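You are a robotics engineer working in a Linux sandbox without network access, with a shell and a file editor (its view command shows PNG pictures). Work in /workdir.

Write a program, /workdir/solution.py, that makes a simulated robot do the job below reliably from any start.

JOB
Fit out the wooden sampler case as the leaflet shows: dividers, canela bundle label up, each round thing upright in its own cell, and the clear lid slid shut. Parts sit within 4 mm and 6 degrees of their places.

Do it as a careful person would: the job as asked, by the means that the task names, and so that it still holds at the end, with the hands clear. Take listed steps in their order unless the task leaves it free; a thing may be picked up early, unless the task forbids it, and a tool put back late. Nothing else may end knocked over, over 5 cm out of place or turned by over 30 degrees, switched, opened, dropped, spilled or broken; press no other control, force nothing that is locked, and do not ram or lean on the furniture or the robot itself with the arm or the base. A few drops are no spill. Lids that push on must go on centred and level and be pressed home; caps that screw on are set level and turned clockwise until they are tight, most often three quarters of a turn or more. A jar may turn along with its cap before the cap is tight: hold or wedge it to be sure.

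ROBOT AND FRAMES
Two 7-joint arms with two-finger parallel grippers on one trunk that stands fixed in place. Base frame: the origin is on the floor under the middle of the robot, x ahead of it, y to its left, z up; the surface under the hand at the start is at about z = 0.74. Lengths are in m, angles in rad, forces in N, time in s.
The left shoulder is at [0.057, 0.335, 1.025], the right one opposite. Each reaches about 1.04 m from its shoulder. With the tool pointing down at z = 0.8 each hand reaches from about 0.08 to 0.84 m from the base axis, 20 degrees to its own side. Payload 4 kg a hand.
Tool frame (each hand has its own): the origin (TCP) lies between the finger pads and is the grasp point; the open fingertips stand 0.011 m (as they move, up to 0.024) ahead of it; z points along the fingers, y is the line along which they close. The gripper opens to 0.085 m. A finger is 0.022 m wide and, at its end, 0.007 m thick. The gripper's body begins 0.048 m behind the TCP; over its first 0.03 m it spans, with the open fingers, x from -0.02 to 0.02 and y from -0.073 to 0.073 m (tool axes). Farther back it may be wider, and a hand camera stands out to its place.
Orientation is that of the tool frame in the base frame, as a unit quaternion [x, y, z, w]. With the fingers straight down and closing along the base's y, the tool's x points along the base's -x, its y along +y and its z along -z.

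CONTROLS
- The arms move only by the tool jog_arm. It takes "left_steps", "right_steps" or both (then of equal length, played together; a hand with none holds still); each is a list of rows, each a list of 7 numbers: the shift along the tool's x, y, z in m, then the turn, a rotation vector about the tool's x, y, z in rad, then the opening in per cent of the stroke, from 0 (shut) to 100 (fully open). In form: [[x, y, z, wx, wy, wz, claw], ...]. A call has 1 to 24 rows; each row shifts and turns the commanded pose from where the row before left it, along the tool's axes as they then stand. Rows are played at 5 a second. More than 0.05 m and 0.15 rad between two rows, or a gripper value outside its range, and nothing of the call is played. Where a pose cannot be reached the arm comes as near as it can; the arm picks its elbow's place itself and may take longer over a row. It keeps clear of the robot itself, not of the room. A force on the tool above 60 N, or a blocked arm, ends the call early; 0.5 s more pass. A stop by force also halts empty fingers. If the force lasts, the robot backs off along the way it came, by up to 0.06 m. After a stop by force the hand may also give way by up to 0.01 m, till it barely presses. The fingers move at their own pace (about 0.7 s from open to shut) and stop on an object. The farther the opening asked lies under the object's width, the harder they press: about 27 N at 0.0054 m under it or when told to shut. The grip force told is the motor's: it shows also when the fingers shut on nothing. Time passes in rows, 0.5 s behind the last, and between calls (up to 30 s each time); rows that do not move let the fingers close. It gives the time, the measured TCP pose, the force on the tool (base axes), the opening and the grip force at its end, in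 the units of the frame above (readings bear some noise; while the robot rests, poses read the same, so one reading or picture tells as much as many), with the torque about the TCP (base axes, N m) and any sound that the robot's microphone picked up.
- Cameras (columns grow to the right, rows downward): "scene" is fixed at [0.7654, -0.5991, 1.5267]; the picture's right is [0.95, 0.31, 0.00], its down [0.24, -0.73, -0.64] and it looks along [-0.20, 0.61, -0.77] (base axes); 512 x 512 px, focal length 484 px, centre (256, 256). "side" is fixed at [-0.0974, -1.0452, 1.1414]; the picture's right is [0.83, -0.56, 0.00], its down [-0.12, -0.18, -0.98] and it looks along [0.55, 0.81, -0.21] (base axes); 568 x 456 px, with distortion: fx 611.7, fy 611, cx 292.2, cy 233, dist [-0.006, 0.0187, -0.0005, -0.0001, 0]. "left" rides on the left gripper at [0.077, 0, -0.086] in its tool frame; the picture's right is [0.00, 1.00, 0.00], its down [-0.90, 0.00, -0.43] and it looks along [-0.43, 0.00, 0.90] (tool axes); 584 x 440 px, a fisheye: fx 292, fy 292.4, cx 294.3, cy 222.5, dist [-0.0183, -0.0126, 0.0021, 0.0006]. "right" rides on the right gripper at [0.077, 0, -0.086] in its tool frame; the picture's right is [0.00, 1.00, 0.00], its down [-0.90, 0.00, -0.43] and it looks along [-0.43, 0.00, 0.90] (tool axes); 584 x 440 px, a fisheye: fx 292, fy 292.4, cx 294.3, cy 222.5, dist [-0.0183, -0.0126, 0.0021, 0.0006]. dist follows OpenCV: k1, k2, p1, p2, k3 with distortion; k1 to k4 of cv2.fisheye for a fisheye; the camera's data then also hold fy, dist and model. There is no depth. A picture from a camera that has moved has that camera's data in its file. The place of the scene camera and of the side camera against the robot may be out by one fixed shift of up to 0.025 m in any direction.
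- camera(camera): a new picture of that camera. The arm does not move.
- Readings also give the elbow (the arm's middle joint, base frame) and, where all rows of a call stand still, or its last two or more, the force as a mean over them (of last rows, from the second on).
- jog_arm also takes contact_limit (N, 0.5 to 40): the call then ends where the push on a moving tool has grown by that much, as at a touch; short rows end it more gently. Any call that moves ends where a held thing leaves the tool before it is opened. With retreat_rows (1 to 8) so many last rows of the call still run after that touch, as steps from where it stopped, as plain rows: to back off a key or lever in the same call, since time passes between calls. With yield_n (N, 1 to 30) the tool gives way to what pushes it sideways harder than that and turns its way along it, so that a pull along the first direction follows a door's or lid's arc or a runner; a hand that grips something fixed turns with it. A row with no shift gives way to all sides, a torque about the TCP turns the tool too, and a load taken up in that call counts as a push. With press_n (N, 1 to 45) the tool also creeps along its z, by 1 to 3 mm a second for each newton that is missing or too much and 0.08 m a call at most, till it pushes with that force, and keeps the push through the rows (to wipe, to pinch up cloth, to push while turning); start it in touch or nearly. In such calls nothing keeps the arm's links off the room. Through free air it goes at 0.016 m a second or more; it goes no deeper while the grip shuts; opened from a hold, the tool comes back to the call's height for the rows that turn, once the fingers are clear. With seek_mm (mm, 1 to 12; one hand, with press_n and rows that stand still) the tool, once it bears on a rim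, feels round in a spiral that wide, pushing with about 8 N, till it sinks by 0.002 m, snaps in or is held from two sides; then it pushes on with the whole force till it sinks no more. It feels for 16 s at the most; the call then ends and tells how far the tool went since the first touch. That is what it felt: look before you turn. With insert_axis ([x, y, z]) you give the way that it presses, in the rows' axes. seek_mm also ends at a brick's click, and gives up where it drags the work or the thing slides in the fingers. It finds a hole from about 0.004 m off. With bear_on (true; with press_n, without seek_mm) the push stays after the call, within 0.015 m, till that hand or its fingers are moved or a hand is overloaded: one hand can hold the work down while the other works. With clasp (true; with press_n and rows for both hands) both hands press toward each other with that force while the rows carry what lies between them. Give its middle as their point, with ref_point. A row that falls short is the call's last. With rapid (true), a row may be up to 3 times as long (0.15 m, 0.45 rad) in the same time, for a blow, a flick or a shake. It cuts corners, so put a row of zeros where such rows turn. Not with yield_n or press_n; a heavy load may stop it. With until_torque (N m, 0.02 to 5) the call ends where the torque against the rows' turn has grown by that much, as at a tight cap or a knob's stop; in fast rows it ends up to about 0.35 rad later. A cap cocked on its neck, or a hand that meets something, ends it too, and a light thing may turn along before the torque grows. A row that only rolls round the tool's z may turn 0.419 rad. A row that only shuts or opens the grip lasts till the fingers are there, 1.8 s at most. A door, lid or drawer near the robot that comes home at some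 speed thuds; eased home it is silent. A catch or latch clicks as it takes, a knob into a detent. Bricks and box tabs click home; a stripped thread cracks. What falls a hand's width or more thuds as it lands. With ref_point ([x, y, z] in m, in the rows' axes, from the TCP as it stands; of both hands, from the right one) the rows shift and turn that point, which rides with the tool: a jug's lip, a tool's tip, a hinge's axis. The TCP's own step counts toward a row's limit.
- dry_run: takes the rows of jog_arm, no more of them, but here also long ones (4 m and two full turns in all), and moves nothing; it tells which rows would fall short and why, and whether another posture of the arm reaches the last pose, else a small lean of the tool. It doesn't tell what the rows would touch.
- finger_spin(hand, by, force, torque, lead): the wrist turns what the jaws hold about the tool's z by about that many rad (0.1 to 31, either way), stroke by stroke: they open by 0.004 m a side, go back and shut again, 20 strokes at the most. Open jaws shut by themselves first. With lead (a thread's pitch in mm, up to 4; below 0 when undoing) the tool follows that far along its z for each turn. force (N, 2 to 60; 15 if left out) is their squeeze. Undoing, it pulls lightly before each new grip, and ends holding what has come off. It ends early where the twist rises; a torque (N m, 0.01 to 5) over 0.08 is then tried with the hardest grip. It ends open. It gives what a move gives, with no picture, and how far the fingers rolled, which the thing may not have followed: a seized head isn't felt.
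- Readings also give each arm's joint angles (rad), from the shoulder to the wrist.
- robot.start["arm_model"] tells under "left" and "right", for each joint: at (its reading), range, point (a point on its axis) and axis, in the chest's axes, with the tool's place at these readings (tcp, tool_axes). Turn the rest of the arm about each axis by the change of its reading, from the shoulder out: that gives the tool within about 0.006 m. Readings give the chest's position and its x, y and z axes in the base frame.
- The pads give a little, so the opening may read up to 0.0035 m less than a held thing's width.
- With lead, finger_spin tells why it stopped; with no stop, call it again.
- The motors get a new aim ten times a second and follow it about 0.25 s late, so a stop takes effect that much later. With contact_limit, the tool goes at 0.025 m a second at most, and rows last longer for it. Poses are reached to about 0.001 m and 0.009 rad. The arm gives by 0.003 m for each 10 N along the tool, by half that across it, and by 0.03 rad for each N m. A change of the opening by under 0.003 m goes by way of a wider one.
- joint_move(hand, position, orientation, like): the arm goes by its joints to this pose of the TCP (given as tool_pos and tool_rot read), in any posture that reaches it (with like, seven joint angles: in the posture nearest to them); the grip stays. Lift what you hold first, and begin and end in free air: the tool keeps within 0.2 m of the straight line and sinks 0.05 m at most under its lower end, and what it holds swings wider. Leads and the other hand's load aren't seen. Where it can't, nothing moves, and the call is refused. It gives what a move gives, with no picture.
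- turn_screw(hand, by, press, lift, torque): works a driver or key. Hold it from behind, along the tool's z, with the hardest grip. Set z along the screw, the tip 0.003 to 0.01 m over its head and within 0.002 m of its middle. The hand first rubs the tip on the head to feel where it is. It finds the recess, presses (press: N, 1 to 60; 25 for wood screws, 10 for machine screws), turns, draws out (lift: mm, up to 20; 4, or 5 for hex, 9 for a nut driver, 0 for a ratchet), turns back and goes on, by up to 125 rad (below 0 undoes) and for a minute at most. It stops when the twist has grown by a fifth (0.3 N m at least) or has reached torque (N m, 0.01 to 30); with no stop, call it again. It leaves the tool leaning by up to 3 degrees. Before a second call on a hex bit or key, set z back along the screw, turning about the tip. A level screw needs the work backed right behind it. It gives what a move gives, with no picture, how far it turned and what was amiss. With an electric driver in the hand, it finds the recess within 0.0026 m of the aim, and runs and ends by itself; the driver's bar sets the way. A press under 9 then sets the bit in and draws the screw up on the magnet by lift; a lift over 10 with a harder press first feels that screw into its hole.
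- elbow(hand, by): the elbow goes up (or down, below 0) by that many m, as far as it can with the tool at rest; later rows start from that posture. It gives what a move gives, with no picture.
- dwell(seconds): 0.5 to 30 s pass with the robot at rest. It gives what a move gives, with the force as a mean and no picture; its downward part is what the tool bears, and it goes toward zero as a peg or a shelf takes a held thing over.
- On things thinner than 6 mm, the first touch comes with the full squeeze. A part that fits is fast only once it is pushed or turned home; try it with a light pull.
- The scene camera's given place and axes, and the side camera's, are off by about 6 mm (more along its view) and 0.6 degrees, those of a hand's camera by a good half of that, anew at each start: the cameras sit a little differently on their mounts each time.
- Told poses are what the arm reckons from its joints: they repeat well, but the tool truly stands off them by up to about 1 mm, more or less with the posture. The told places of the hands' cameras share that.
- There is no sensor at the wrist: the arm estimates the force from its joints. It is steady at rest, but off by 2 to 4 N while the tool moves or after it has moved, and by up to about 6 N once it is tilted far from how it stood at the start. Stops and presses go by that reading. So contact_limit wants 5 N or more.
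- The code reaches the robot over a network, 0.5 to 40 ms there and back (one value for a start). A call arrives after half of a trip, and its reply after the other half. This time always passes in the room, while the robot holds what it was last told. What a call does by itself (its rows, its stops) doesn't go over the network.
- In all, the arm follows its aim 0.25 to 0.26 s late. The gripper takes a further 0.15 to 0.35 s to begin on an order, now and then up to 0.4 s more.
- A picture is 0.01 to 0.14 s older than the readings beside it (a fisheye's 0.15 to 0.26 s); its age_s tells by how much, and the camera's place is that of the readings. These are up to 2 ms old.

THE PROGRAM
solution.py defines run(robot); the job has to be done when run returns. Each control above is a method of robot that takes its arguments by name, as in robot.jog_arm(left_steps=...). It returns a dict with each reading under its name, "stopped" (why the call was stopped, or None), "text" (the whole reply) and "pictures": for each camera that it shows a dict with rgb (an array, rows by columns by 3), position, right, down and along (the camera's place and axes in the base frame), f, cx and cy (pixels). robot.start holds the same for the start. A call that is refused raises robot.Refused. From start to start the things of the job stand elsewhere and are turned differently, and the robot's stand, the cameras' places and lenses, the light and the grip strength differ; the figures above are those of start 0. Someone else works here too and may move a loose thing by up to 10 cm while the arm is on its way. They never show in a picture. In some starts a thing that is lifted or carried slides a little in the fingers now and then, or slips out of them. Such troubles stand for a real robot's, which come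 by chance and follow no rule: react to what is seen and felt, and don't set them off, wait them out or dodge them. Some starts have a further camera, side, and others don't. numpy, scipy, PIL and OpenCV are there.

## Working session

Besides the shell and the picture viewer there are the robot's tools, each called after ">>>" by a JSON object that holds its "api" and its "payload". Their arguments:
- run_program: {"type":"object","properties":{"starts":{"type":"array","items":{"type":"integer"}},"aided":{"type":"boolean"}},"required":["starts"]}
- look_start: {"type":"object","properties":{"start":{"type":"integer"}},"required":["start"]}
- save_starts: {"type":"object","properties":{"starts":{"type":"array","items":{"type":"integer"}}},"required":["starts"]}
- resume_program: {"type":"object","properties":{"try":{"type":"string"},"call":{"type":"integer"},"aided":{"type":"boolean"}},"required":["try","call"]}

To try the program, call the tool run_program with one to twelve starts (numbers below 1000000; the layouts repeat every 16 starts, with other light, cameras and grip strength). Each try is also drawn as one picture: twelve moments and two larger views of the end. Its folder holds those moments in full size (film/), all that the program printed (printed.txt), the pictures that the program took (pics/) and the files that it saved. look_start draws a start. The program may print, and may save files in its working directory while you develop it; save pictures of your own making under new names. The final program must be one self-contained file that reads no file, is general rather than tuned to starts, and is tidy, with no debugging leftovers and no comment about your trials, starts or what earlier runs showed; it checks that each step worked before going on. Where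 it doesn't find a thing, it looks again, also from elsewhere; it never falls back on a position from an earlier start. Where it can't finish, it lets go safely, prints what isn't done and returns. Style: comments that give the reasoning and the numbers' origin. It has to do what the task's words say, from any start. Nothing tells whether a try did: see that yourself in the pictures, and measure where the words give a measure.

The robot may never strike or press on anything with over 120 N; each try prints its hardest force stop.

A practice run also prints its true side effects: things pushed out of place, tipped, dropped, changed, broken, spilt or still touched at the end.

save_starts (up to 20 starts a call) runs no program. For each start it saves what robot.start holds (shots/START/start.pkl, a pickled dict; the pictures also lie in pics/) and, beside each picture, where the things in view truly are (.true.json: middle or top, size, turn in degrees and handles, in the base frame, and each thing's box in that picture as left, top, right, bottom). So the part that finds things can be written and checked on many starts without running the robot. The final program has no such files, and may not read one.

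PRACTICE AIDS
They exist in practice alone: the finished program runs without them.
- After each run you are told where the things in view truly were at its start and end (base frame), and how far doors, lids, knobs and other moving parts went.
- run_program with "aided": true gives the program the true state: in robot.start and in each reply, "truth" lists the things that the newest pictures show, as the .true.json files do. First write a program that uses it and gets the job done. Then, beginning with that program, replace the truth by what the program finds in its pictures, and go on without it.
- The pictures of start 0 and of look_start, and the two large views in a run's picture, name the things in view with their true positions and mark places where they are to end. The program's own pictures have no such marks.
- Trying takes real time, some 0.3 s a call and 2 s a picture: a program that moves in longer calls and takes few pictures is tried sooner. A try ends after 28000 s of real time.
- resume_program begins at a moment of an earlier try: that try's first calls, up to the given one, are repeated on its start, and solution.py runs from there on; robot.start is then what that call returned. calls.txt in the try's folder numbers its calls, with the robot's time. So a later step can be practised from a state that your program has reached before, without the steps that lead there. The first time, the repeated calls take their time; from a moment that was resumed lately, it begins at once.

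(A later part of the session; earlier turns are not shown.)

```bash
cd /workdir && cat src/e_plan.py src/f_job.py
```

```text
# ---------------------------------------------------------------- choosing hand and grip

TILTS = np.array([0, 10, -10, 20, -20]) * DEG
SPARE = 16 * MM             # how much wider than a part the fingers come down over it
LID_TRAVEL = 146 * MM       # from the nose on the ledge, 8 mm short of the lips, to shut


class Way:
    """One way to carry a part: the arm, the tool in the part's frame, the part's turn at the pick,
    the hand's lean there, and where the part is let go in the case's frame."""

    def __init__(self, cost, arm, grip, turn, lean, spot):
        self.cost, self.arm, self.grip, self.turn, self.lean, self.spot = cost, arm, grip, turn, lean, spot

    def pick(self, part):
        return leaning(part.pose @ self.turn @ self.grip, self.lean, part.hold.width)


def leaning(T, lean, opening):
    """The tool, leant sideways about its fingertips."""
    tips = pose((0, 0, fingertip(opening)))
    return T @ tips @ pose(turn=(lean, 0, 0)) @ inv(tips)


def burden(arm, T, opening, *skip):
    """What it costs to come down to a pose: the arm's strain and the lack of room for the hand."""
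    strain = arm.strain(lifted(T, 0.06))
    if strain == np.inf or arm.room.clearance(apply(T, WRIST.skin), *skip) < 10 * MM:
        return np.inf
    gap = arm.room.clearance(apply(T, fingers(opening).skin), *skip)
    return strain + 3 * MM / gap if gap > 0.3 * MM else np.inf


def best_pick(arm, part, grip):
    """(cost, turn, lean) of the easiest way to take a part with this grip."""
    # A light part rights itself between the pads, so a hand at its limit may lean a little.
    for leans in ([0], [-3 * DEG, 3 * DEG], [-6 * DEG, 6 * DEG]):
        options = [(burden(arm, leaning(part.pose @ turn @ grip, lean, part.hold.width), part.hold.width + SPARE, part)
                    + 20 * abs(lean), turn, lean) for turn in part.turns()[::1 if part.period else 2] for lean in leans]
        best = min(options, key=lambda option: option[0])
        if best[0] < np.inf:
            break
    return best


def best_spot(arm, part, grip):
    """(cost, pose in the case's frame) of the easiest way to set a part in with this grip."""
    case, opening = arm.room.case.pose, part.hold.width + 2 * MM
    options = []
    # In a corner cell the outer finger needs the pot a little toward the middle of the case.
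    inward = -unit(np.sign(part.place[:3, 3] - (0, 7.5 * MM, 0)) * (1, 1, 0))
    for shift, turn in itertools.product([0] if part.period else [0, 1 * MM, 2 * MM], part.turns()):
        spot = pose(shift * inward) @ part.hold.release @ part.place @ turn
        cost = burden(arm, case @ spot @ grip, opening, part) + shift / MM
        if part is arm.room.lid:
            spot = pose((0, -LID_TRAVEL, 0)) @ spot
            cost = max(cost, burden(arm, case @ spot @ grip, opening, part))
            if arm.room.clearance(apply(case @ spot, part.shape.skin), arm.room.case, *arm.room.parts) < 5 * MM:
                cost = np.inf
        options.append((cost, spot))
    return min(options, key=lambda option: option[0])


def choose(room, part):
    """The easiest way to bring a part from where it stands to its place, or None."""
    best = None
    for tilt, arm in itertools.product(TILTS, room.arms):
        if best and best.cost < 6 * abs(tilt):
            break
        grip = part.grip(tilt)
        pick, turn, lean = best_pick(arm, part, grip)
        if pick < np.inf:
            place, spot = best_spot(arm, part, grip)
            cost = pick + place + 6 * abs(tilt)
            if cost < (best.cost if best else np.inf):
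                best = Way(cost, arm, grip, turn, lean, spot)
    return best


# ---------------------------------------------------------------- the job

class Job:
    def __init__(self, robot):
        self.robot, self.room = robot, Room()
        self.right, self.left = self.room.arms = [Arm(robot, side, self.room) for side in ('right', 'left')]

    # ------------------------------------------------------------ looking

    def park(self, arm):
        """Near its own shoulder's side of the table, where the other arm never has to work."""
        spot = (0.41, 0.38, 1.05) if arm is self.left else (0.40, -0.42, 1.05)
        if np.linalg.norm(arm.aim[:3, 3] - spot) > 0.02:
            arm.travel(hand_pose(spot, 0))

    def engage(self, arm):
        self.park(self.left if arm is self.right else self.right)
        return arm

    def survey(self):
        """Pictures of the whole table from 0.3 m above it; each camera looks back under its hand."""
        views = []
        for arm, x, y, azimuth in ((self.right, 0.56, -0.2, 90), (self.left, 0.56, 0.28, -90),
                                   (self.left, 0.55, 0.28, 0), (self.right, 0.58, -0.05, 0)):
            if len(views) == 3:
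                self.engage(arm)
            arm.travel(hand_pose((x, y, 1.05), azimuth * DEG), claw=STROKE)
            arm.straighten()
            arm.run([], rest=2)
            views.append(arm.look())
        return views

    def take_stock(self):
        room = self.room
        views = [View(self.robot.start['pictures'][arm.side], arm.tool, arm.mount, fingers(STROKE)) for arm in room.arms]
        views += self.survey()
        room.map_table(views)
        group = [views, room.find(room.case, views)]
        calibrate([group], room.arms)
        room.case.pose = group[1]
        room.map_table(views)
        room.leaflet.pose = room.search(room.leaflet, views, np.arange(-99, -80, 1.5) * DEG)[1]
        room.holder.pose = room.find(room.holder, views)
        room.fill_holder(views)
        for part in (*room.pots, room.bundle, room.lid):
            part.pose = room.find(part, views)
        room.lid.pose = max((room.lid.pose @ pose(turn=a * UP) for a in (0, np.pi)),
                            key=lambda T: room.plate_contrast(views, T))
        self.study_case(group)

    def vantage(self, arm, spot, height):
        """The easiest pose that puts the arm's camera over a spot with the TCP so high over the table."""
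        poses = [hand_pose((*spot[:2], TABLE + height), a) @ pose((-CAMERA[0, 3], 0, 0)) for a in np.arange(24) * 15 * DEG]
        return min(poses, key=lambda T: burden(arm, T, STROKE))

    def study_case(self, group):
        """Close pictures by both hands: they tell the case's front from its back and calibrate the cameras."""
        room, case, groups = self.room, self.room.case, [group]
        for arm in room.arms:
            self.engage(arm)
            poses = [case.pose @ hand_pose((0, y, 0.13), a) @ pose((-x, 0, 0))
                     for y in (-0.06, 0.06) for x in (0.04,) for a in np.arange(24) * 15 * DEG]
            arm.travel(min(poses, key=lambda T: burden(arm, T, STROKE)), rest=2)
            views = [arm.look()]
            fits = [room.refit(case, views, case.pose @ pose(turn=a * UP), case.slack(10 * MM, 3 * DEG)) for a in (0, np.pi)]
            print('case', [round(f[1], 2) for f in fits])
            groups.append([views, max(fits, key=lambda f: f[1])[0]])
            case.pose = groups[-1][1]
        group[1] = nearest(group[1], case.pose, np.pi)
        print('misfit', calibrate(groups, room.arms))
        case.pose = groups[-1][1]

    def watch(self, thing, view):
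        """Note where a thing stands now. Returns how far that is from where it was thought to be."""
        T, agree = self.room.refit(thing, [view], thing.pose, thing.slack(8 * MM, 4 * DEG))
        note('watch', thing, T, agree)
        if agree < 0.6:
            T = self.room.find(thing, [view])
            if T is None:
                raise Setback(f'the {thing.name} is not where it was')
        moved = np.linalg.norm(apply(T, thing.shape.skin) - apply(thing.pose, thing.shape.skin), axis=1).max()
        self.room.put(thing, T)
        return moved

    def check_load(self, arm, view):
        """Measure how the load sits along the pads."""
        part = arm.load
        along = np.r_[arm.grasp[0, :3] * (1, 1, 0), 0, 0, 0] * 4 * MM
        T, agree = fit([view], part.look, part.pose, np.array([along]), part.colour)
        note('load', part, T, agree)
        if agree > 0.5:
            part.pose, arm.grasp = T, inv(arm.tool) @ T

    # ------------------------------------------------------------ taking and setting down

    def fetch(self, part):
        hold = part.hold
        for _ in range(4):
            way = choose(self.room, part)
            arm = self.engage(way.arm)
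            arm.travel(lifted(way.pick(part), hold.depth + 25 * MM), claw=hold.width + SPARE, rest=2)
            if self.watch(part, arm.look()) < 10 * MM:
                break
        goal = way.pick(part)
        arm.settle(lifted(goal, hold.depth + 4 * MM))
        if arm.press(goal @ inv(lifted(goal, hold.depth + 4 * MM)) @ arm.aim) > 2 * MM:
            raise Setback(f'the fingers met something above the {part.name}')
        arm.grip(0)
        print('grip', part.name, arm.opening)
        if not hold.width - 3.5 * MM < arm.opening < hold.width + 2 * MM:
            raise Setback(f'the {part.name} is not in the fingers')
        # The pads centre the part and square it; along them it stays where it stood.
        arm.load, arm.grasp = part, inv(way.grip)
        arm.grasp[[0, 2], 3] = (inv(arm.tool) @ part.pose)[[0, 2], 3]
        arm.move(lifted(arm.aim, 20 * MM), pace=0.3)
        return way

    def bring(self, way, rises):
        """Carry the load over its spot and lower it in stages, measuring at each."""
        arm, case = way.arm, self.room.case

        def goal(rise):
            return lifted(case.pose @ way.spot, rise) @ inv(arm.grasp)

        arm.travel(goal(rises[0]), rest=2)
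        for rise in rises:
            for _ in range(4):
                arm.settle(goal(rise))
                view = arm.look()
                moved = self.watch(case, view)
                self.check_load(arm, view)
                if moved < 3 * MM:
                    break
            arm.settle(goal(rise))
        return goal

    def lower(self, arm, goal):
        short = arm.press(goal @ inv(arm.tool) @ arm.aim, pace=0.05)
        note('lowered', arm.load, goal @ arm.grasp, short)
        return short

    def let_go(self, arm, place):
        part = arm.load
        arm.grip(part.hold.width + 2.5 * MM)
        arm.load, part.pose = None, place
        arm.move(arm.above(arm.aim, 0.065), pace=0.3)

    def set_in(self, part):
        way = self.fetch(part)
        arm, case = way.arm, self.room.case
        foot = way.spot[2, 3]
        goal = self.bring(way, [RIM + 4 * MM - foot, 33 * MM - foot])
        if part in self.room.dividers:
            arm.settle(goal(25 * MM - foot))
        self.lower(arm, goal(0))
        arm.look()
        self.let_go(arm, flat(0, 0, z=FLOOR - foot) @ case.pose @ way.spot)
        if part is self.room.bundle:
            self.push_bundle(arm)
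        arm.run([], rest=1)
        view = arm.look()
        self.watch(case, view)
        self.watch(part, view)

    def push_bundle(self, arm):
        """The fingers need room behind the bundle, so it is set down short and pushed to the back."""
        case, bundle = self.room.case, self.room.bundle

        def tool(y, azimuth):
            # The open fingers' edges, 11 mm from the TCP, bear on its face, 14.5 mm from its middle.
            return case.pose @ hand_pose((0, y - 25.5 * MM, 12 * MM + fingertip(STROKE)), azimuth)

        azimuth = min((np.pi / 2, -np.pi / 2), key=lambda a: burden(arm, tool(bundle.place[1, 3], a), STROKE, bundle))
        start = tool(apply(inv(case.pose), bundle.pose[:3, 3])[1] - 7 * MM, azimuth)
        arm.travel(lifted(start, 0.055), claw=STROKE, rest=2)
        view = arm.look()
        self.watch(case, view)
        self.watch(bundle, view)
        arm.press(start)
        arm.move(tool(bundle.place[1, 3], azimuth), pace=0.05, rest=1)
        arm.move(tool(bundle.place[1, 3] - 5 * MM, azimuth))
        bundle.pose = case.pose @ nearest(bundle.place, inv(case.pose) @ bundle.pose, np.pi)
        arm.move(arm.above(arm.aim, 0.065))

    def slide_lid(self):
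        lid, case = self.room.lid, self.room.case
        way = self.fetch(lid)
        arm = way.arm
        goal = self.bring(way, [20 * MM])
        self.lower(arm, goal(0.7 * MM))
        arm.look()
        way.spot = pose((0, LID_TRAVEL, 0)) @ way.spot
        print('short', arm.press(goal(0.7 * MM) @ inv(arm.tool) @ arm.aim, pace=0.1))
        arm.look()
        self.let_go(arm, case.pose @ lid.place)
        arm.look()


def note(what, thing, T, value):
    pass


def run(robot):
    job = Job(robot)
    job.take_stock()
    for part in job.room.parts[:-1]:
        job.set_in(part)
    job.slide_lid()
```

```bash
cd /workdir && for f in build.py logs.py notes.py rec.py replay.py show.py calls.py rooms.py fake.py m_steps.py; do echo "=== $f"; cat dev/$f; done; cat runs/010_start55/notes.txt | head -80
```

```text
=== build.py
"""build.py [main.py]: concatenates src/*.py (+ a dev main and the recorder) into solution.py"""
import sys,glob
final=len(sys.argv)<2
s=''.join(open(f).read() for f in sorted(glob.glob('/workdir/src/*.py')))
if not final:
    for f in sys.argv[1:]: s+='\n\n'+open(f).read()
    s+='\n\n'+open('/workdir/dev/rec.py').read()
open('/workdir/solution.py','w').write(s)
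=== logs.py
import sys,glob,pickle
sys.path.insert(0,'/workdir/dev')
import numpy as np, cv2
from fake import lib
from scipy.spatial.transform import Rotation as Rot
np.set_printoptions(precision=3,suppress=True,linewidth=170)
G=lib(); globals().update({k:v for k,v in G.items() if not k.startswith('__')})
def log(d):
    L=pickle.load(open((d if '/' in d else glob.glob(f'/workdir/runs/{d}*')[0])+'/log.pkl','rb'))
    for _,_,out in L:
        for p in out.get('pictures',{}).values():
            if p['rgb'].ndim<3: p['rgb']=cv2.imdecode(p['rgb'],1)
    return L
class A0:
    def __init__(s): s.mount=np.zeros(6)
ARMS={'right':A0(),'left':A0()}
def views(L,start=True):
    """[(call number, side, View)] with .truth and .opening"""
    out=[]; st=None
    for a in ARMS.values(): a.mount=np.zeros(6)
    for i,(n,kw,r) in enumerate(L):
        if 'left_tool_pos' in r: st=r
        for h,p in r.get('pictures',{}).items():
            if h in('left','right') and (start or i):
                v=View(p,pose(st[h+'_tool_pos'],Rot.from_quat(st[h+'_tool_rot']).as_rotvec()),ARMS[h].mount,fingers(st[h+'_opening']+MM)); v.opening=st[h+'_opening']; v.truth=r.get('truth'); v.side=h; v.n=i
                out.append(v)
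    return out
def truths(L):
    T={}
    for n,kw,r in L:
        k=0
        for t in r.get('truth') or []:
            T.setdefault(t['name'],[]).append(t)
    return T
def bgr(v,g=0.7): return np.clip(255*(v.rgb[...,::-1]/255)**g,0,255).astype(np.uint8)
def dots(im,v,shape,T,scale=1,col=(255,0,255),covers=()):
    o=Outline(v,shape,T,covers)
    for p in o.pixels: cv2.circle(im,tuple(np.int32(((p+.5)*scale-.5)*16)),10,col,-1,cv2.LINE_AA,4)
def tile(ims,cols,f='/tmp/m.png',scale=1):
    h=max(i.shape[0] for i in ims); w=max(i.shape[1] for i in ims)
    ims=[cv2.copyMakeBorder(i,0,h-i.shape[0],0,w-i.shape[1],0) for i in ims]; ims+=[ims[0]*0]*(-len(ims)%cols)
    im=np.vstack([np.hstack(ims[k:k+cols]) for k in range(0,len(ims),cols)])
    cv2.imwrite(f,cv2.resize(im,None,fx=scale,fy=scale,interpolation=cv2.INTER_AREA) if scale!=1 else im)
=== notes.py
NAMES={'case':'wooden sampler case','canela bundle':'canela bar bundle','copal tin':'copal resin tin','mirra tin':'mirra resin tin','rosa tin':'rosa resin tin','champa tub':'champa cone tub','pino tub':'pino cone tub','clay burner':'clay cone burner','lid':'clear sliding lid','left short divider':'short divider','right short divider':'short divider'}
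NOTES=[]
_init=Job.__init__
def _keep(s,robot):
    global JOB
    JOB=s; _init(s,robot)
Job.__init__=_keep
def note(what,thing,T,value):
    d=twist_of(inv(thing.pose)@T)*[1e3,1e3,1e3,1/DEG,1/DEG,1/DEG]
    line='%3d %-7s %-12s %.3f d[%s]'%(len(REC.log)-1,what,thing.name[:12],value,' '.join('%5.1f'%x for x in d))
    ts=[t for t in REC.log[-1][2].get('truth') or [] if t['name']==NAMES.get(thing.name,thing.name)]
    if ts and what!='lowered':
        c=apply(T,thing.shape.middle); t=min(ts,key=lambda t:np.linalg.norm(t['centre']-c))
        e=(c-t['centre'])@T[:3,:3]*1e3; line+=' err[%5.1f %5.1f %5.1f] yaw %4.0f tilt %s'%(*e,wrap(yaw_of(T)/DEG-t['yaw'],90),t['tilt'])
    NOTES.append(line)
    open('notes.txt','a').write(line+'\n')
=== rec.py
import pickle, traceback
np.set_printoptions(precision=3, suppress=True, linewidth=170)
class Rec:
    def __init__(s, robot):
        s.r=robot; s.start=robot.start; s.Refused=robot.Refused; s.log=[('start',None,robot.start)]; s.t=0
    def __getattr__(s,name):
        def call(**kw):
            out=getattr(s.r,name)(**kw); s.log.append((name,kw,out)); s.t=out.get('t',s.t); return out
        return call
_run=run
def run(robot):
    global REC
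    REC=Rec(robot)
    try: _run(REC)
    except Exception: print(traceback.format_exc()[-700:])
    finally:
        for _,_,out in REC.log:
            for p in out.get('pictures',{}).values(): p['rgb']=cv2.imencode('.png',np.asarray(p['rgb']))[1]
        pickle.dump(REC.log,open('log.pkl','wb'))
        print('calls',len(REC.log),'t',REC.t)
=== replay.py
"""Feeds a logged try's replies to the code that ran it (or to the present source)."""
from logs import *
class End(BaseException): pass
class Replay:
    class Refused(Exception): pass
    def __init__(s,L,until=10**9): s.L=L; s.start=L[0][2]; s.log=L[:1]; s.until=until
    def __getattr__(s,name):
        def call(**kw):
            i=len(s.log)
            if i>=len(s.L) or i>s.until: raise End('end of log')
            if s.L[i][0]!=name: raise End(f'diverged at {i}: {name} vs {s.L[i][0]}')
            s.log.append(s.L[i]); return s.L[i][2]
        return call
def replay(run,until=10**9,hook=None,current=False):
    import os
    d=glob.glob(f'/workdir/runs/{run}*')[0]; os.chdir('/tmp')
    if current: g=lib('/workdir/dev/notes.py'); g['_run']=g['run']
    else: g={'__name__':'sol'}; exec(compile(open(d+'/solution.py').read(),d+'/solution.py','exec'),g)
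    g['REC']=r=Replay(log(d),until)
    if hook: hook(g)
    try: g['_run'](r)
    except End as e: print(e)
    except g["Setback"] as e: print("Setback",e)
    return g
=== show.py
"""show.py RUN call call ... : the hand pictures of these calls"""
from logs import *
L=log(sys.argv[1]); V={v.n:v for v in views(L,False)}; ims=[]
for n in map(int,sys.argv[2:]):
    v=V[min(V,key=lambda k:abs(k-n))]; im=bgr(v); cv2.putText(im,str(v.n),(4,20),0,.7,(0,255,255),2); ims.append(im)
tile(ims,min(3,len(ims)) if len(ims)!=4 else 2)
=== calls.py
"""calls.py RUN from to : readings of the moving arm"""
from logs import *
L=log(sys.argv[1]); a,b=map(int,sys.argv[2:4]); h='left'; name=sys.argv[4] if len(sys.argv)>4 else None
for i in range(a,min(b+1,len(L))):
    n,kw,r=L[i]
    if n=='jog_arm': h='left' if 'left_steps' in kw else 'right'
    if n=='camera':
        print(i,'camera',kw['camera'],[(t['centre'],t['yaw'],t['tilt']) for t in r.get('truth') or [] if name and name in t['name']]); continue
    T=pose(r[h+'_tool_pos'],Rot.from_quat(r[h+'_tool_rot']).as_rotvec()); rows=np.array(kw.get(h+'_steps',[[0]*7]))
    print(i,n[:3],h[0],len(rows),'t%.1f'%r['t'],np.round((T[:3,3]-(0,0,TABLE))*1e3,1),'az%.2f'%(azimuth_of(T)/DEG),np.round(T[:2,2]/DEG,2),'F',np.round(r[h+'_ft_force'],1),'w%.1f'%(r[h+'_opening']*1e3),'cmd',np.round(rows[:,:3].sum(0)*1e3,1),r['stopped'] or '', r['text'][r['text'].find('sound'):][:60] if 'sound' in r['text'] else '')
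=== rooms.py
"""Rooms as the survey logs give them (cached), for offline planning tests."""
from logs import *
import os
def survey_room(k):
    d=glob.glob(f'/workdir/runs/00[78]_start{32+k}')[0]
    L=log(d); T=truths(L); V=views(L); R=Room(); arms=list(ARMS.values())
    R.map_table(V)
    for th in [R.case,R.leaflet,R.holder,*R.pots,R.bundle,R.lid]:
        if th is R.leaflet: th.pose=R.search(th,V,np.arange(-99,-80,1.5)*DEG)[1]; continue
        th.pose=R.find(th,V)
        if th is R.case: g=[[V,th.pose]]; calibrate(g,arms); th.pose=g[0][1]; R.map_table(V)
        if th is R.holder: R.fill_holder(V)
    R.case.pose=nearest(R.case.pose,flat(0,0,T['wooden sampler case'][0]['yaw']*DEG),np.pi)
    R.lid.pose=nearest(R.lid.pose,flat(0,0,T['clear sliding lid'][0]['yaw']*DEG),np.pi)
    return dict(area=R.area,poses=[t.pose for t in R.things],start={k:v for k,v in L[0][2].items() if k!='pictures'})
if not os.path.exists('/workdir/dev/rooms.pkl'): pickle.dump([survey_room(k) for k in range(16)],open('/workdir/dev/rooms.pkl','wb'))
ROOMS=pickle.load(open('/workdir/dev/rooms.pkl','rb'))
def fill(R,k):
    R.area=ROOMS[k]['area']; far,left=R.area[[1,3]]/MM
    R.walls.shape=Shape([box(0,1500,left,1200,0,900),box(far,1500,-1200,1200,0,900)],step=500)
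    for t,T in zip(R.things,ROOMS[k]['poses']): t.pose=T.copy()
    return R
def draw(R,label='',s=380,extra=()):
    im=np.full((int(.85*s),int(1.25*s),3),255,np.uint8)
    P=lambda p:np.int32(np.stack([(0.65-np.asarray(p)[...,1])*s,(1.1-np.asarray(p)[...,0])*s],-1))
    a=R.area; cv2.rectangle(im,tuple(P((a[0],a[2]))),tuple(P((a[1],a[3]))),(200,235,200),-1)
    for y in(-.335,.335): cv2.circle(im,tuple(P((.057,y))),int(.72*s),(200,200,200),1)
    for t in R.things[1:]:
        if t.pose is None: continue
        for part in t.shape.parts: cv2.polylines(im,[cv2.convexHull(P(apply(t.pose,part)))],True,(0,0,0) if t is not R.lid else (255,0,0),1)
    cv2.arrowedLine(im,tuple(P(R.case.pose[:3,3])),tuple(P(apply(R.case.pose,(0,-.235,0)))),(0,0,255),1)
    for T in extra:
        for part in CASE.parts[:1]: cv2.polylines(im,[cv2.convexHull(P(apply(T,part)))],True,(255,0,255),1)
        cv2.arrowedLine(im,tuple(P(T[:3,3])),tuple(P(apply(T,(0,-.235,0)))),(255,0,255),1)
    cv2.putText(im,str(label),(4,18),0,.6,(0,0,0),2)
    return im
if __name__=='__main__':
    tile([draw(fill(Room(),k),k) for k in range(16)],4)
    for k in range(16): R=fill(Room(),k); print(k,R.area,R.case.pose[:2,3],round(yaw_of(R.case.pose)/DEG),R.leaflet.pose[:2,3])
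=== fake.py
"""A kinematics-only stand-in for the robot, for catching errors offline."""
import sys,pickle,numpy as np
from scipy.spatial.transform import Rotation as Rot
def lib(*extra):
    import glob
    g={'__name__':'sol'}; 
    for f in sorted(glob.glob('/workdir/src/*.py'))+list(extra): exec(compile(open(f).read(),f,'exec'),g)
    return g
class Fake:
    class Refused(Exception): pass
    def __init__(s,start,g):
        s.start=start; s.g=g; s.st={k:v for k,v in start.items() if k not in('pictures',)}; s.ch={h:g['Chain'](start,h) for h in('left','right')}; s.t=0
    def T(s,h): return s.g['pose'](s.st[h+'_tool_pos'],Rot.from_quat(s.st[h+'_tool_rot']).as_rotvec())
    def put(s,h,T,q):
        s.st[h+'_tool_pos']=T[:3,3]; s.st[h+'_tool_rot']=Rot.from_matrix(T[:3,:3]).as_quat(); s.st[h+'_joint angles']=q
    def jog_arm(s,**kw):
        for h in('left','right'):
            for r in kw.get(h+'_steps',[]):
                assert np.linalg.norm(r[:3])<=0.05 and np.linalg.norm(r[3:6])<=0.15,r
                T=s.T(h)@s.g['nudge'](r[:6]); q=s.ch[h].solve(T,s.st[h+'_joint angles']); assert q is not None; s.put(h,T,q); s.t+=.2; s.st[h+'_opening']=r[6]*.00085
        s.t+=.5; s.st['t']=s.t; return dict(s.st)
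    def joint_move(s,hand,position,orientation,like):
        s.put(hand,s.g['pose'](position,Rot.from_quat(orientation).as_rotvec()),like); return dict(s.st)
    def camera(s,camera): return {'pictures':s.start['pictures']}
if __name__=='__main__':
    np.set_printoptions(precision=3,suppress=True,linewidth=170)
    g=lib(sys.argv[1])
    for n in map(int,sys.argv[2:]):
        r=Fake(pickle.load(open(f'/workdir/shots/{n}/start.pkl','rb')),g); g['run'](r); print(n,'t',r.t)
=== m_steps.py
def run(robot):
    room=Room(); R=Arm(robot,'right',room); arm=Arm(robot,'left',room); room.arms=[R,arm]
    arm.travel(hand_pose((0.5,0.2,0.9),30*DEG),rest=2)
    for axis,step,n in ((0,0.2e-3,25),(1,0.2e-3,25),(2,.2e-3,15),(5,1.5e-3,20),(3,1.5e-3,20),(4,1.5e-3,20)):
        for s in [1]*n+[-1]*n:
            arm.run([arm.aim@nudge(np.eye(6)[axis]*step*s)],rest=2)
 28 watch   canela bundl 1.000 d[ -0.1   0.4   0.0   0.0   0.0  -0.5] err[ -0.1  -0.1   0.0] yaw    0 tilt 0
 44 watch   case         0.963 d[  0.4  -0.0   0.0   0.0   0.0   0.1] err[  0.7  -0.0   0.0] yaw   -0 tilt 0
 44 load    canela bundl 0.978 d[ -0.5  -0.0   0.0   0.0   0.0   0.0] err[ -1.5  -0.5  -0.1] yaw   -0 tilt 0
 57 watch   case         0.995 d[ -0.3  -0.1   0.0   0.0   0.0  -0.0] err[  0.4  -0.2   0.0] yaw   -0 tilt 0
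 57 load    canela bundl 0.978 d[  0.0   0.0   0.0   0.0   0.0   0.0] err[ -1.3   0.4  -0.1] yaw   -0 tilt 1
 64 lowered canela bundl 0.000 d[  0.3   0.1   0.1   0.0  -0.0   0.1]
 69 watch   case         0.998 d[ -0.1   0.1   0.0   0.0   0.0  -0.1] err[  0.3  -0.0   0.0] yaw   -0 tilt 0
 69 watch   canela bundl 0.777 d[  2.8   0.2   0.0   0.0   0.0   0.1] err[  2.3   0.2   0.0] yaw   -0 tilt 0
 75 watch   case         0.943 d[ -0.1   0.1   0.0   0.0   0.0   0.1] err[  0.3   0.1   0.0] yaw   -0 tilt 0
 75 watch   canela bundl 0.833 d[ -2.6   0.6   0.0   0.0   0.0  -0.0] err[ -3.0   0.5   0.0] yaw   -0 tilt 0
 78 watch   plain long d 0.988 d[ -0.0  -0.5   0.0   0.0   0.0  -0.5] err[  0.7   0.1   0.0] yaw   -0 tilt 0
 91 watch   case         0.995 d[ -0.2   0.1   0.0   0.0   0.0   0.1] err[  0.1   0.3   0.0] yaw   -0 tilt 0
 91 load    plain long d 0.457 d[ -0.1   0.0   0.0   0.0   0.0   0.0] err[  0.2  -0.0   0.1] yaw   -0 tilt 2
100 watch   case         1.000 d[ -0.1   0.2   0.0   0.0   0.0  -0.0] err[  0.0   0.4   0.0] yaw   -0 tilt 0
100 load    plain long d 0.674 d[ -0.1   0.0  -0.0   0.0   0.0   0.0] err[ -0.1   0.0  -0.0] yaw   -0 tilt 2
111 lowered plain long d 0.000 d[  0.2  -0.2   0.2  -0.1  -0.2  -0.1]
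116 watch   case         0.999 d[ -0.4  -1.4   0.0   0.0   0.0  -0.0] err[ -0.3   0.0   0.0] yaw   -0 tilt 0
116 watch   plain long d 0.994 d[ -0.0   0.9   0.0   0.0   0.0  -0.1] err[ -0.2  -1.0   0.0] yaw   -0 tilt 0
118 watch   slotted long 0.996 d[ -0.3  -0.5   0.0   0.0   0.0  -0.5] err[  0.5   0.4   0.0] yaw   -0 tilt 0
126 watch   case         1.000 d[  0.5   0.2   0.0   0.0   0.0   0.1] err[  0.2   0.3   0.0] yaw   -0 tilt 0
126 load    slotted long 0.947 d[ -0.1   0.0   0.0   0.0   0.0   0.0] err[  0.4   0.1  -0.1] yaw   -0 tilt 0
137 watch   case         1.000 d[  0.1   0.0   0.0   0.0   0.0   0.2] err[  0.3   0.3   0.0] yaw    0 tilt 0
137 load    slotted long 0.696 d[  0.0   0.0   0.0   0.0   0.0   0.0] err[ -0.9   0.3   2.1] yaw   -0 tilt 16
150 lowered slotted long 0.026 d[  3.9   2.5  -5.7   0.5  -1.0   0.1]
155 watch   case         0.999 d[ -2.8  -2.2   0.0   0.0   0.0   0.6] err[  0.5   0.1   0.0] yaw   -0 tilt 0
155 watch   slotted long 0.821 d[  0.1  -0.2   0.0   0.0   0.0  -0.4] err[  0.9  -0.0 -14.0] yaw    0 tilt 9
157 watch   left short d 0.993 d[ -1.0  -0.4   0.0   0.0   0.0  -0.6] err[ -0.1   0.6   0.0] yaw   -0 tilt 0
174 watch   case         0.995 d[  0.1   0.3   0.0   0.0   0.0  -0.0] err[  0.6   0.4   0.0] yaw   -0 tilt 0
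174 load    left short d 0.943 d[ -0.1   0.0   0.0   0.0   0.0   0.0] err[ -0.8  -0.4   0.1] yaw   -0 tilt 0
187 watch   case         1.000 d[  0.2   0.4   0.0   0.0   0.0  -0.2] err[  0.7  -0.2   0.0] yaw   -0 tilt 0
187 load    left short d 1.000 d[ -0.1   0.0   0.0   0.0   0.0   0.0] err[ -0.7   0.2  -0.5] yaw    0 tilt 0
200 lowered left short d 0.015 d[  0.2   0.6 -12.6   0.1   0.1   0.1]
205 watch   case         1.000 d[  1.7  -0.8   0.0   0.0   0.0  -0.8] err[  0.5   0.1   0.0] yaw   -0 tilt 0
205 watch   left short d 0.899 d[ -7.9   1.0   0.0   0.0   0.0  -0.9] err[ -8.7   0.5 -10.0] yaw   -0 tilt 6
207 watch   right short  0.984 d[ -1.3  -0.9   0.0   0.0   0.0  -0.6] err[ -0.3   0.4   0.0] yaw   -0 tilt 0
224 watch   case         0.992 d[  0.3   0.3   0.0   0.0   0.0   0.1] err[  0.7   0.4   0.0] yaw   -0 tilt 0
224 load    right short  0.973 d[ -0.1   0.0  -0.0   0.0   0.0   0.0] err[  0.1  -0.6   0.1] yaw   -0 tilt 0
237 watch   case         1.000 d[  0.1  -0.2   0.0   0.0   0.0   0.1] err[  0.8   0.2   0.0] yaw   -0 tilt 0
237 load    right short  1.000 d[ -0.1   0.0  -0.0   0.0   0.0   0.0] err[ -0.7  -0.4  -0.6] yaw   -0 tilt 0
250 lowered right short  0.000 d[  0.2  -0.0  -0.0   0.0  -0.3  -0.0]
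255 watch   case         0.982 d[  0.3  -0.2   0.0   0.0   0.0   0.3] err[  0.1  -0.0   0.0] yaw    0 tilt 0
255 watch   right short  1.000 d[  0.3   0.7   0.0   0.0   0.0  -0.4] err[ -0.6   0.5   0.0] yaw   -0 tilt 0
258 watch   copal tin    1.000 d[ -1.6   0.4   0.0   0.0   0.0   0.0] err[ -0.1  -0.8   0.5] yaw   39 tilt 0
275 watch   case         0.657 d[  0.6  -0.6   0.0   0.0   0.0  -0.2] err[  0.7  -0.6   0.0] yaw    0 tilt 0
275 load    copal tin    0.882 d[ -0.2   0.0   0.0   0.0   0.0   0.0] err[ -0.9   0.2  -0.7] yaw  -21 tilt 1
288 watch   case         0.698 d[ -0.1   0.1   0.0   0.0   0.0   0.0] err[  0.7  -0.5   0.0] yaw    0 tilt 0
288 load    copal tin    0.882 d[  0.1   0.0  -0.0   0.0   0.0   0.0] err[ -1.0  -0.6  -0.5] yaw  -20 tilt 1
295 lowered copal tin    0.000 d[  0.2  -0.2  -0.3  -0.3  -0.1  -0.0]
300 watch   case         0.690 d[  0.0   0.1   0.0   0.0   0.0   0.1] err[  0.7  -0.4   0.0] yaw    0 tilt 0
300 watch   copal tin    1.000 d[ -0.5   0.3   0.0   0.0   0.0   0.0] err[ -0.4  -0.8   0.5] yaw  -21 tilt 0
303 watch   mirra tin    1.000 d[  0.0  -0.6   0.0   0.0   0.0   0.0] err[ -0.0  -0.5   0.5] yaw    9 tilt 0
320 watch   case         1.000 d[ -0.9  -0.8   0.0   0.0   0.0  -0.1] err[ -0.2  -1.2   0.0] yaw    0 tilt 0
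320 load    mirra tin    0.906 d[ -0.3   0.0  -0.0   0.0   0.0   0.0] err[  0.1   0.4   0.3] yaw  -21 tilt 1
328 watch   case         1.000 d[  0.5  -0.9   0.0   0.0   0.0   0.1] err[  0.3  -2.2   0.0] yaw    0 tilt 0
328 load    mirra tin    0.896 d[  0.1   0.0   0.0   0.0   0.0   0.0] err[  0.3  -0.6  -0.0] yaw  -21 tilt 0
335 lowered mirra tin    0.000 d[  0.1  -0.4  -0.4  -0.2  -0.3  -0.3]
340 watch   case         1.000 d[ -0.2  -0.2   0.0   0.0   0.0  -0.1] err[  0.1  -2.4   0.0] yaw    0 tilt 0
340 watch   mirra tin    0.966 d[  0.7   0.5   0.0   0.0   0.0   0.0] err[  0.8   0.4   0.5] yaw  -22 tilt 0
343 watch   rosa tin     0.969 d[ -1.3   0.1   0.0   0.0   0.0   0.0] err[ -0.5  -1.0   0.5] yaw   28 tilt 0
360 watch   case         0.980 d[  0.4   2.1   0.0   0.0   0.0   0.2] err[  0.5  -0.3   0.0] yaw    0 tilt 0
360 load    rosa tin     0.830 d[  0.3   0.0   0.0   0.0   0.0   0.0] err[ -0.6   0.0   0.2] yaw  -17 tilt 0
369 watch   case         0.986 d[ -0.3   0.1   0.0   0.0   0.0  -0.2] err[  0.2  -0.2   0.0] yaw    0 tilt 0
369 load    rosa tin     0.882 d[ -0.3   0.0   0.0   0.0   0.0   0.0] err[ -0.3  -0.5  -0.3] yaw  -17 tilt 0
376 lowered rosa tin     0.000 d[  0.5  -0.6   0.0  -0.1  -0.1  -0.3]
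381 watch   case         0.969 d[ -0.1  -0.3   0.0   0.0   0.0   0.1] err[  0.1  -0.5   0.0] yaw    0 tilt 0
381 watch   rosa tin     1.000 d[ -0.0   0.6   0.0   0.0   0.0   0.0] err[ -0.8  -0.1   0.5] yaw  -16 tilt 0
384 watch   champa tub   0.303 d[  2.8   8.7   0.0   0.0   0.0   0.0] err[-56.2  -5.1   0.5] yaw  -11 tilt 0
386 watch   champa tub   0.967 d[ -0.3   0.4   0.0   0.0   0.0   0.0] err[  0.4   0.4   0.5] yaw  -11 tilt 0
403 watch   case         0.985 d[  0.6   0.4   0.0   0.0   0.0   0.1] err[  0.7  -0.1   0.0] yaw    0 tilt 0
403 load    champa tub   0.959 d[ -0.6  -0.0   0.0   0.0   0.0   0.0] err[  0.0  -0.3   0.1] yaw  -41 tilt 0
412 watch   case         1.000 d[ -0.1   0.1   0.0   0.0   0.0   0.0] err[  0.5  -0.0   0.0] yaw    0 tilt 0
412 load    champa tub   1.000 d[  0.0   0.0   0.0   0.0   0.0   0.0] err[  0.6   0.1   0.3] yaw  -41 tilt 0
419 lowered champa tub   0.000 d[ -0.1  -0.6   0.0  -0.1   0.0   0.1]
424 watch   case         0.985 d[ -1.0   0.2   0.0   0.0   0.0  -0.5] err[  0.5   0.2   0.0] yaw   -0 tilt 0
424 watch   champa tub   1.000 d[  0.6   0.0   0.0   0.0   0.0   0.0] err[  0.7  -0.3   0.5] yaw  -44 tilt 0
426 watch   clay burner  1.000 d[ -0.9   0.4   0.0   0.0   0.0   0.0] err[ -0.2  -0.1   0.0] yaw  -18 tilt 0
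441 watch   case         0.991 d[ -0.2  -0.0   0.0   0.0   0.0   0.0] err[  0.3   0.2   0.0] yaw   -0 tilt 0
441 load    clay burner  1.000 d[  0.2   0.0   0.0   0.0   0.0   0.0] err[  0.6  -0.5  -0.3] yaw   43 tilt 1
454 watch   case         0.983 d[  0.5  -0.2   0.0   0.0   0.0  -0.1] err[  0.8  -0.1   0.0] yaw   -0 tilt 0
454 load    clay burner  0.677 d[ -0.2   0.0  -0.0   0.0   0.0   0.0] err[  0.9   0.0   0.3] yaw   42 tilt 0
```

View /workdir/start0/pics/000_scene.png

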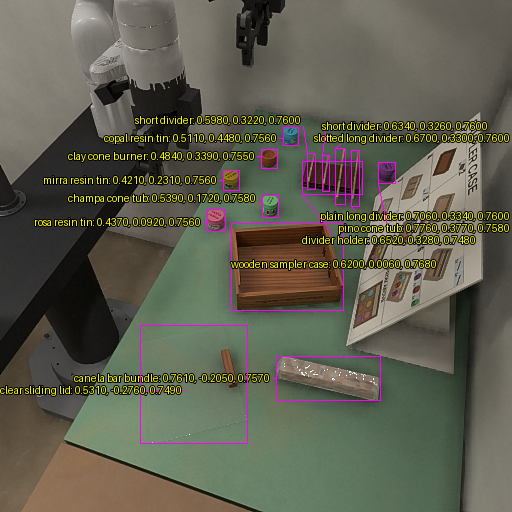

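```bash
cd /workdir/dev && python3 rooms.py && cp /tmp/m.png /tmp/layouts.png; ls ../runs/010_start55 ../runs/010_start55/film; cat ../runs/010_start55/printed.txt | tail -30
```

```text
0 [ 0.375  0.993 -0.435  0.561] [0.619 0.006] 24 [0.772 0.085]
1 [ 0.372  0.993 -0.387  0.612] [0.519 0.108] -64 [0.778 0.118]
2 [ 0.375  0.996 -0.486  0.513] [0.68  0.021] -92 [0.79  0.013]
3 [ 0.276  0.894 -0.489  0.513] [0.561 0.012] -94 [0.673 0.007]
4 [ 0.324  0.945 -0.435  0.561] [0.444 0.056] 179 [0.721 0.133]
5 [ 0.276  0.894 -0.486  0.513] [ 0.561 -0.024] -95 [0.688 0.01 ]
6 [ 0.426  1.047 -0.486  0.513] [ 0.721 -0.025] -94 [0.844 0.013]
7 [ 0.276  0.894 -0.486  0.513] [0.546 0.013] -90 [0.688 0.01 ]
8 [ 0.423  1.044 -0.435  0.561] [0.662 0.054] -14 [0.841 0.064]
9 [ 0.324  0.945 -0.435  0.564] [0.593 0.042] -100 [0.721 0.037]
10 [ 0.372  0.99  -0.387  0.612] [0.634 0.074] -178 [0.787 0.115]
11 [ 0.375  0.993 -0.486  0.51 ] [0.661 0.042] 180 [0.79  0.013]
12 [ 0.327  0.945 -0.486  0.513] [ 0.614 -0.013] 93 [0.739 0.013]
13 [ 0.372  0.996 -0.438  0.561] [0.653 0.053] -89 [ 0.757 -0.035]
14 [ 0.276  0.894 -0.486  0.51 ] [0.565 0.062] -179 [0.688 0.013]
15 [ 0.372  0.996 -0.438  0.564] [0.659 0.079] 74 [0.79  0.064]
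../runs/010_start55:
calls.txt
film
film.png
log.pkl
notes.txt
pics
printed.txt
solution.py

../runs/010_start55/film:
00_0s.png
01_23s.png
02_66s.png
03_90s.png
04_132s.png
05_163s.png
06_227s.png
07_283s.png
08_393s.png
09_485s.png
10_636s.png
11_680s.png
case [np.float64(0.86), np.float64(1.0)]
misfit 0.038360941723310664
grip canela bundle 0.0289
grip plain long divider 0.0042
grip slotted long divider 0.0042
grip left short divider 0.0042
grip right short divider 0.0042
grip copal tin 0.038
grip mirra tin 0.038
grip rosa tin 0.038
grip champa tub 0.0357
grip clay burner 0.0388
grip pino tub 0.0361
Traceback (most recent call last):
  File "solution.py", line 1241, in run
    try: _run(REC)
         ~~~~^^^^^
  File "solution.py", line 1207, in run
    job.slide_lid()
    ~~~~~~~~~~~~~^^
  File "solution.py", line 1186, in slide_lid
    way = self.fetch(lid)
  File "solution.py", line 1100, in fetch
    arm.travel(lifted(way.pick(part), hold.depth + 25 * MM), claw=hold.width + SPARE, rest=2)
    ~~~~~~~~~~^^^^^^^^^^^^^^^^^^^^^^^^^^^^^^^^^^^^^^^^^^^^^^^^^^^^^^^^^^^^^^^^^^^^^^^^^^^^^^^
  File "solution.py", line 670, in travel
    raise Setback(f'no free way for the {self.side} arm')
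<run_path>.Setback: no free way for the left arm

calls 513 t 680.0
```

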